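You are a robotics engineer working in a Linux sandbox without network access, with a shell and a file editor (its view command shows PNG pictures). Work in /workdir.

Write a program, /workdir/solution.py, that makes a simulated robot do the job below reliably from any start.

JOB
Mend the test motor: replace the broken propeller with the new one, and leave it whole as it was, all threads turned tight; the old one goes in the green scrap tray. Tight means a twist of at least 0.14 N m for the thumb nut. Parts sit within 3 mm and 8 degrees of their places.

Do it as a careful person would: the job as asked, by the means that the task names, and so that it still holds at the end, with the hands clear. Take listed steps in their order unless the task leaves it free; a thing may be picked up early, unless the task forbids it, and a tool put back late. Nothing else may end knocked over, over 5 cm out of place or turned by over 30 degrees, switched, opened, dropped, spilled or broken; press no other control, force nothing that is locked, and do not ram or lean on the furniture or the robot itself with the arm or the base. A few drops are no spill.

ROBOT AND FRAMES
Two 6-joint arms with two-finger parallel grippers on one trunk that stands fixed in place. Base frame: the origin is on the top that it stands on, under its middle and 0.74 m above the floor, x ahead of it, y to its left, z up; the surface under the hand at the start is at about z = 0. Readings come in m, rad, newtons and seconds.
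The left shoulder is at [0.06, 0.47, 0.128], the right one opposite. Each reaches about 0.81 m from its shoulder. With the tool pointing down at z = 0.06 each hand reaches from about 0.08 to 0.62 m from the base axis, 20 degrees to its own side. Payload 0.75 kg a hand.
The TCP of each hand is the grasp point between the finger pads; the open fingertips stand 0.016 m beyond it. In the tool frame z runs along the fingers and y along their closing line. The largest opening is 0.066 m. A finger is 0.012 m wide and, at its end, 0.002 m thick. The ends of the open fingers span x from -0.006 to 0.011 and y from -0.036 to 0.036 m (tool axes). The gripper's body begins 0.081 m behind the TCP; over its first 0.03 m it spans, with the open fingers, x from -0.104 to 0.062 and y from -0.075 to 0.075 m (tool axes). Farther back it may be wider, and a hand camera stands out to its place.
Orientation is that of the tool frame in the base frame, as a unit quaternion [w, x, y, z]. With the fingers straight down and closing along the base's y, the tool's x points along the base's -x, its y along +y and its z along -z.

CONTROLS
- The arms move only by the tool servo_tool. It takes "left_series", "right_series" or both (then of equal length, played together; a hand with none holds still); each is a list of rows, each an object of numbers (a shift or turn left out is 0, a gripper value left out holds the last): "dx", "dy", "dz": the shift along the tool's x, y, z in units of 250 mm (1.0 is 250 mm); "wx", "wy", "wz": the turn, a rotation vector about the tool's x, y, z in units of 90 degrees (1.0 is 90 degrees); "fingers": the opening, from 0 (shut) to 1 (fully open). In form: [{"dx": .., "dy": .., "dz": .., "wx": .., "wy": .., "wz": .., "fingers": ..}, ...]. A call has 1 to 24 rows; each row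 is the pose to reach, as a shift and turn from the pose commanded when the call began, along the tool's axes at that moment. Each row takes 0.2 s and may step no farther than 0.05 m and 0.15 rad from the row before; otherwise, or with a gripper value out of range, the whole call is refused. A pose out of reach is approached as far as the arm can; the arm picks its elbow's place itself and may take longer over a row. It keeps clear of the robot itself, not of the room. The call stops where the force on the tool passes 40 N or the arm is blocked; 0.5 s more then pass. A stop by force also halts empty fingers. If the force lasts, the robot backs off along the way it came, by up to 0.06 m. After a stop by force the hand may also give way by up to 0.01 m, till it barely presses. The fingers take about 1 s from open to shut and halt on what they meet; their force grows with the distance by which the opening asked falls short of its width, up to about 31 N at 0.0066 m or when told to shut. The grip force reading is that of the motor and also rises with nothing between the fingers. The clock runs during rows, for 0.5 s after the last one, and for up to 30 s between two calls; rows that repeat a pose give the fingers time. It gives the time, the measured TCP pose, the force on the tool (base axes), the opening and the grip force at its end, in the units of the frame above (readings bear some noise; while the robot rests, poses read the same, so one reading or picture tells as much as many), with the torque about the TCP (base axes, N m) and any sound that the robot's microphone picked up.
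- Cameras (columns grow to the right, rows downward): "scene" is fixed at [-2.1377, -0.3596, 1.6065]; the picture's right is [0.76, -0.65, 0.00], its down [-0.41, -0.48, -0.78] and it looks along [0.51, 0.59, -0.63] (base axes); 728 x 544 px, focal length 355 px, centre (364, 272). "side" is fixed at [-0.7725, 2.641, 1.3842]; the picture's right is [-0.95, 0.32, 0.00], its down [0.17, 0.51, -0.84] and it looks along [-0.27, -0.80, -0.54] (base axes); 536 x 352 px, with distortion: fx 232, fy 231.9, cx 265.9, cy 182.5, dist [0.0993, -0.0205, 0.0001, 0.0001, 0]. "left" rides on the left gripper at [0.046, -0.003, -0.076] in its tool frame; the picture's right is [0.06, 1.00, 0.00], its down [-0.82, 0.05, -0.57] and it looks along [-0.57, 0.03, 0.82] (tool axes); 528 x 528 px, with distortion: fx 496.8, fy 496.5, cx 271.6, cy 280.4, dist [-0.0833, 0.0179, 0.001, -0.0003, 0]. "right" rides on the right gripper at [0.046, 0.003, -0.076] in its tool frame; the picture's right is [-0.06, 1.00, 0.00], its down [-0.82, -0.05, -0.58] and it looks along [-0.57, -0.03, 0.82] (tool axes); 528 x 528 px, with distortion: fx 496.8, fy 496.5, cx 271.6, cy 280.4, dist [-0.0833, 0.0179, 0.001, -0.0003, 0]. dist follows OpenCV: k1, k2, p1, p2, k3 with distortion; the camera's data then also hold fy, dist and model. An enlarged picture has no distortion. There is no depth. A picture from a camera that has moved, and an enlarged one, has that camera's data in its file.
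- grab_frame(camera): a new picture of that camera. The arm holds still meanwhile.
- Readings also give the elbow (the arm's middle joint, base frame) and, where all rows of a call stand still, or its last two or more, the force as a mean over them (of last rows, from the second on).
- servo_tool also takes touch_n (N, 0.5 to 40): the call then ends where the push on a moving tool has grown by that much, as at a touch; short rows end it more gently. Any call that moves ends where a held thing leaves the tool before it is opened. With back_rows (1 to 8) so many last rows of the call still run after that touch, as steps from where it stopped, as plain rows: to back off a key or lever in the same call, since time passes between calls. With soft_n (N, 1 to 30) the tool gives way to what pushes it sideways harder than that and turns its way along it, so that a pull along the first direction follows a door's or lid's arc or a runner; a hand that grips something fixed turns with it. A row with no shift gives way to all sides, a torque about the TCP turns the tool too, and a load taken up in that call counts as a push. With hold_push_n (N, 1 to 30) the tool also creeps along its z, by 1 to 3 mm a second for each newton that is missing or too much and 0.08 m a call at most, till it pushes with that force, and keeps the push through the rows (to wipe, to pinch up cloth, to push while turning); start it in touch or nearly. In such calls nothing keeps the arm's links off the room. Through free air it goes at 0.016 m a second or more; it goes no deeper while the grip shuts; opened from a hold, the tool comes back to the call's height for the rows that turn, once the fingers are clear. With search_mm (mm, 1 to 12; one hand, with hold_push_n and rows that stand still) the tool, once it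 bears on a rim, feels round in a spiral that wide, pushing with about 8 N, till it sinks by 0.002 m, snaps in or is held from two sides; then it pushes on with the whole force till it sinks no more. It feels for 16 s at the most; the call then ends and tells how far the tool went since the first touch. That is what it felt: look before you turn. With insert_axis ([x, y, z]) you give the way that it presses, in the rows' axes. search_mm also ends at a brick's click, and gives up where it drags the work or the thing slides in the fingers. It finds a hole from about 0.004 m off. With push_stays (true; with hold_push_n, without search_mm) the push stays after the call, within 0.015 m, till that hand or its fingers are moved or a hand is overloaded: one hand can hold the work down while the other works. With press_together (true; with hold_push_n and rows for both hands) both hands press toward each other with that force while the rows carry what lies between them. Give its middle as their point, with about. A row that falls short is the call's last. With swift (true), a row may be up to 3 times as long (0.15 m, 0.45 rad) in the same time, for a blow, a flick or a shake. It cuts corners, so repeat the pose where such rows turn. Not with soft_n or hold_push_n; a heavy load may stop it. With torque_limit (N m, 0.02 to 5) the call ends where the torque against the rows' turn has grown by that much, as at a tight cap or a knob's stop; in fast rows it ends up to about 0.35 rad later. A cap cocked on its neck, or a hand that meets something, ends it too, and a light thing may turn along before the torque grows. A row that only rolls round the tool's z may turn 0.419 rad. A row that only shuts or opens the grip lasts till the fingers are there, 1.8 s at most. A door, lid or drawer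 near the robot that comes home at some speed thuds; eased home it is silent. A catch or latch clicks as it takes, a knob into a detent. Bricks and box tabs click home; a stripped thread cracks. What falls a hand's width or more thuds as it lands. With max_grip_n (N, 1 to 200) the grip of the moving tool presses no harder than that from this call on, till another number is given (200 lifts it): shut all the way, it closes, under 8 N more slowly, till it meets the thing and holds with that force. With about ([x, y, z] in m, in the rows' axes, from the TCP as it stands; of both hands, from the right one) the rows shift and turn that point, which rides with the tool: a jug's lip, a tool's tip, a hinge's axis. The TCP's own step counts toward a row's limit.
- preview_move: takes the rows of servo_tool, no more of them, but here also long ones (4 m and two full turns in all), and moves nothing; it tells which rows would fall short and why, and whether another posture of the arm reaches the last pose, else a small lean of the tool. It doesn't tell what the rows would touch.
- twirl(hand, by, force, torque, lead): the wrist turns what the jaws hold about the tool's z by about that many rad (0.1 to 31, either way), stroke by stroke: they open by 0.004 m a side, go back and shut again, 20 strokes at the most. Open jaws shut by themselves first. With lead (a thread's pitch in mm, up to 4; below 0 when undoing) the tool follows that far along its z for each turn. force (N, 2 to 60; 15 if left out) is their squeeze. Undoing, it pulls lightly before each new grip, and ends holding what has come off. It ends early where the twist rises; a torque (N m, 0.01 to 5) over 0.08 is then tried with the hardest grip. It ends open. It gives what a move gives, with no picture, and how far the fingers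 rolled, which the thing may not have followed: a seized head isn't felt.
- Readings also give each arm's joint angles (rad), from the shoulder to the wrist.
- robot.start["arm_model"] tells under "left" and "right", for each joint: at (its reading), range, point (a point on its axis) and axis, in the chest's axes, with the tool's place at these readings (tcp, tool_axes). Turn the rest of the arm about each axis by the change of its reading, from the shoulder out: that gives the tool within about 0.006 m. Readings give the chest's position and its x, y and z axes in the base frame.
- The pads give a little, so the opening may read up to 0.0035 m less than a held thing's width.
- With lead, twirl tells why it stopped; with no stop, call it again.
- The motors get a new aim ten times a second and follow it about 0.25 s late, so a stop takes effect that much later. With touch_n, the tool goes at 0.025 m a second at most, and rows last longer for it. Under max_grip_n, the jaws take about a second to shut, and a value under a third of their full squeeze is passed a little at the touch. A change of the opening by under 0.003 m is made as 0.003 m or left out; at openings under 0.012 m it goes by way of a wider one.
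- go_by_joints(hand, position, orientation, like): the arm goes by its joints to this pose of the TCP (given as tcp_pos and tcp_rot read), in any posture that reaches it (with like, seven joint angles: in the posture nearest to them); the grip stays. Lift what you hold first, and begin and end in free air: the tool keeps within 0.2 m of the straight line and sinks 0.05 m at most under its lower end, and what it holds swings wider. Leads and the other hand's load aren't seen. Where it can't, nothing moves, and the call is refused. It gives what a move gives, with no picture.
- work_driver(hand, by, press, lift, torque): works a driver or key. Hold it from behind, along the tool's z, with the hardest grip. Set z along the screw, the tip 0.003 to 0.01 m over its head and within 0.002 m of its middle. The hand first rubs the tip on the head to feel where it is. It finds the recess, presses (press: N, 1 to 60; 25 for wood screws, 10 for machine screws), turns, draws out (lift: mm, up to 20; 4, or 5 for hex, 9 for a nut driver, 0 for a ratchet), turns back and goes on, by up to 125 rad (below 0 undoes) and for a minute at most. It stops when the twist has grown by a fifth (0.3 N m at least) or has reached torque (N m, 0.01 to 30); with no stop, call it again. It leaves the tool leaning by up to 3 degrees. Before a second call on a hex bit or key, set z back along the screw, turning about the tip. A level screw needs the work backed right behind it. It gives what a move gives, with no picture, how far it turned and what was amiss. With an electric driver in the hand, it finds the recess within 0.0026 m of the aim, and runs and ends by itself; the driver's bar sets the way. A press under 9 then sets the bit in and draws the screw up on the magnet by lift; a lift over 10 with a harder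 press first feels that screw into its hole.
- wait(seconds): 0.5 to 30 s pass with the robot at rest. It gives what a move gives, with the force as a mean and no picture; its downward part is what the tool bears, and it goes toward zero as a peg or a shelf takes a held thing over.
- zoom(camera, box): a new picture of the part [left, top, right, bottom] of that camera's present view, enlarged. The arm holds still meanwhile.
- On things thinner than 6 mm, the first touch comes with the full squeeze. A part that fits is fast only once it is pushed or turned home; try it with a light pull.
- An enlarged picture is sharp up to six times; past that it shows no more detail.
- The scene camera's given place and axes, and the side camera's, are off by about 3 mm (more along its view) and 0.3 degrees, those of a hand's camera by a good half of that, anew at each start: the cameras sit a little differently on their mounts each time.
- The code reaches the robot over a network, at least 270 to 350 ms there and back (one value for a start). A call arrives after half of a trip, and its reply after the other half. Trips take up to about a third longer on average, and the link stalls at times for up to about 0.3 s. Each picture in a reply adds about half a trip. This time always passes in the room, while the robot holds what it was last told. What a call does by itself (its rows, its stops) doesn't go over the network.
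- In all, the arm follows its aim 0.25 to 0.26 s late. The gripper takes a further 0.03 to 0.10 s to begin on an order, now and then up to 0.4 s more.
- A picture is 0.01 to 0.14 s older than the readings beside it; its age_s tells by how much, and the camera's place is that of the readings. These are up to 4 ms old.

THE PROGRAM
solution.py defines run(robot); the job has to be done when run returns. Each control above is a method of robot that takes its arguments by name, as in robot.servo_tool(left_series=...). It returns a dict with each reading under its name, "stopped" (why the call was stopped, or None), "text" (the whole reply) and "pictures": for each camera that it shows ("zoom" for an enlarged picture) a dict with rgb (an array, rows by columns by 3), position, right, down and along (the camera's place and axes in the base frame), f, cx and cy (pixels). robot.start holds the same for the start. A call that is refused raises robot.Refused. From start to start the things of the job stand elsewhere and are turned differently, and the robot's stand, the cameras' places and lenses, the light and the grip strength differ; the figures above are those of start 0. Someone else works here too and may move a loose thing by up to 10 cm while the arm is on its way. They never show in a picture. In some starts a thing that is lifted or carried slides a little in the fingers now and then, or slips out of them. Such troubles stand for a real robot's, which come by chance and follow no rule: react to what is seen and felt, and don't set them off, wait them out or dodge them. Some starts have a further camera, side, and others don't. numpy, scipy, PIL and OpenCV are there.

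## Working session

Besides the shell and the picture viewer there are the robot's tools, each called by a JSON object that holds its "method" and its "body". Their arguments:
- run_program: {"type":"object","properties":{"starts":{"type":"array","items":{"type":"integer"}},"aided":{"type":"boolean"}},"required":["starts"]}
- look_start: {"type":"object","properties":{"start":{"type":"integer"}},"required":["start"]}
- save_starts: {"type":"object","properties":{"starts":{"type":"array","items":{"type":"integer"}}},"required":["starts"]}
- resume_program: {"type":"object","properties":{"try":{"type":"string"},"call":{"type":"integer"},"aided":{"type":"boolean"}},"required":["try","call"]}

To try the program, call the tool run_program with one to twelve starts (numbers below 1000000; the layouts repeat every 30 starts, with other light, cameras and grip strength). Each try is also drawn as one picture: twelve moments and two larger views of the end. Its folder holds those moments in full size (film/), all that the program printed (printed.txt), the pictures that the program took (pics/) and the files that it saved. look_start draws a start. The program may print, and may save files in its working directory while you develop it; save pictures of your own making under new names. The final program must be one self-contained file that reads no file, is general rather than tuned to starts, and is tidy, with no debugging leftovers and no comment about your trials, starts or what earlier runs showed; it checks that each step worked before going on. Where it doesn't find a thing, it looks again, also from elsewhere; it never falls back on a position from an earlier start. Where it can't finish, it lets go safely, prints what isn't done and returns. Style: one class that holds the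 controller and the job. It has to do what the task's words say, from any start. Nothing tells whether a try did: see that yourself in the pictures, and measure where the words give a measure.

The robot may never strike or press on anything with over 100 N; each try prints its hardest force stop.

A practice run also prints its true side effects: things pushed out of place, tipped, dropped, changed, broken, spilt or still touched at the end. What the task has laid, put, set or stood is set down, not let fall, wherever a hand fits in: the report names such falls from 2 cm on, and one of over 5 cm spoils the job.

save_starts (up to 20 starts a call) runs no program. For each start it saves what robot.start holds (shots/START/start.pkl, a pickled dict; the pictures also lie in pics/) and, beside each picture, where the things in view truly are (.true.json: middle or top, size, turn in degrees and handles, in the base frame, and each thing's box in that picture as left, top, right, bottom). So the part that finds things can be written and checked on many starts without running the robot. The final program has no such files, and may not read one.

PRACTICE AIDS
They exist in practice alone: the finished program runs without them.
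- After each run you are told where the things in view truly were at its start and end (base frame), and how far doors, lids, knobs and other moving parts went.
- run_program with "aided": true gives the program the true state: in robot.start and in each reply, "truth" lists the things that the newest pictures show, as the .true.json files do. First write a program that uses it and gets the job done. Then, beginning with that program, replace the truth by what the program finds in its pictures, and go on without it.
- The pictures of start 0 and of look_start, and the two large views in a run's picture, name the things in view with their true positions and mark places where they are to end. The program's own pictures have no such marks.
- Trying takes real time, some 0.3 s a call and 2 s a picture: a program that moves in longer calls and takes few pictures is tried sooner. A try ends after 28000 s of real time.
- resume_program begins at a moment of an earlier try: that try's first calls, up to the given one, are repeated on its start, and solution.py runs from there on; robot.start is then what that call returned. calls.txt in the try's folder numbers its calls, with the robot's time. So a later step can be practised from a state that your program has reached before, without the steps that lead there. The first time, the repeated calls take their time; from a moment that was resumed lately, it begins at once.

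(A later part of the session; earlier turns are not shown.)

View /workdir/v/last065.png

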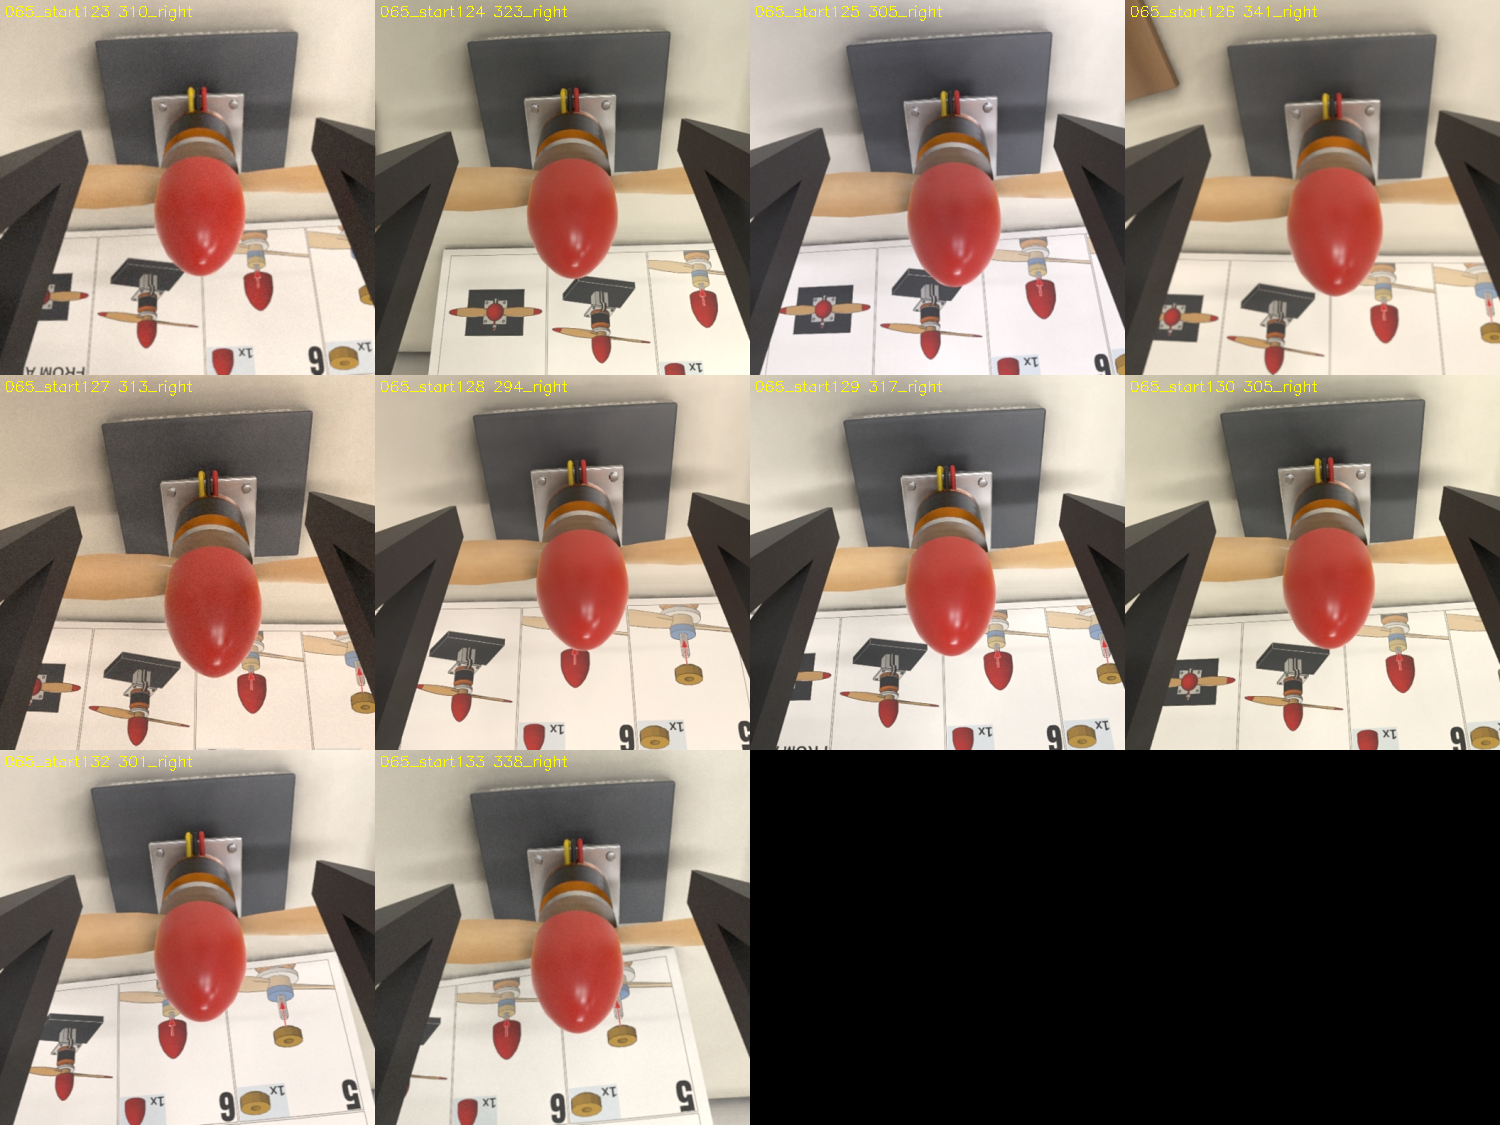

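View /workdir/v/t122.png

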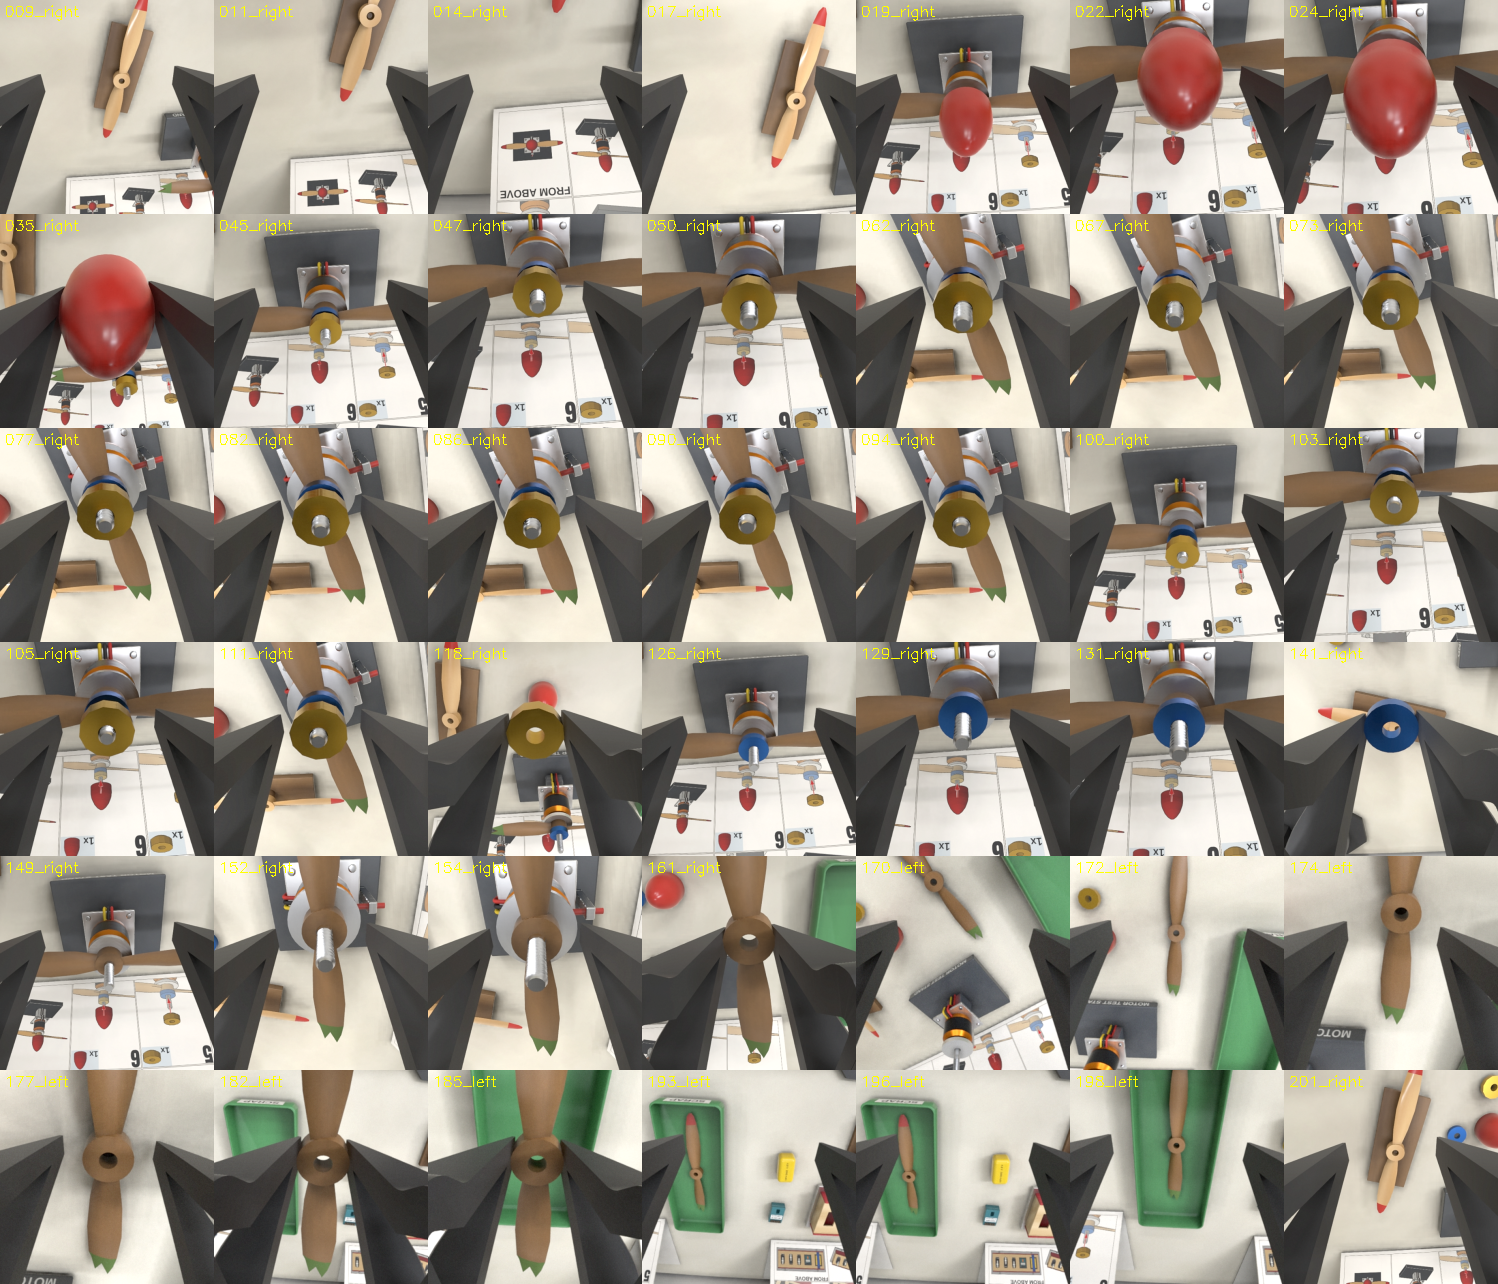

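```bash
cd /workdir; for r in 063_start101 064_start122 065_start133; do cmp solution.py runs/$r/solution.py && echo same $r; done; python3 -m py_compile solution.py && echo compiles; grep -n "open(\|imread\|imwrite\|pickle\|truth\|^class \|^import\|^from\|print(" solution.py
```

```text
same 063_start101
same 064_start122
same 065_start133
compiles
13:import cv2
14:import numpy as np
15:from scipy.spatial.transform import Rotation
168:class MotorRepair:
1693:                print(f"Trouble: {error}.")
1724:            print("The motor is mended.")
1726:            print("Not done: " + ", ".join(step[0] for step in steps) + ".")
1730:            print(f"The hands are not clear: {error}.")
```

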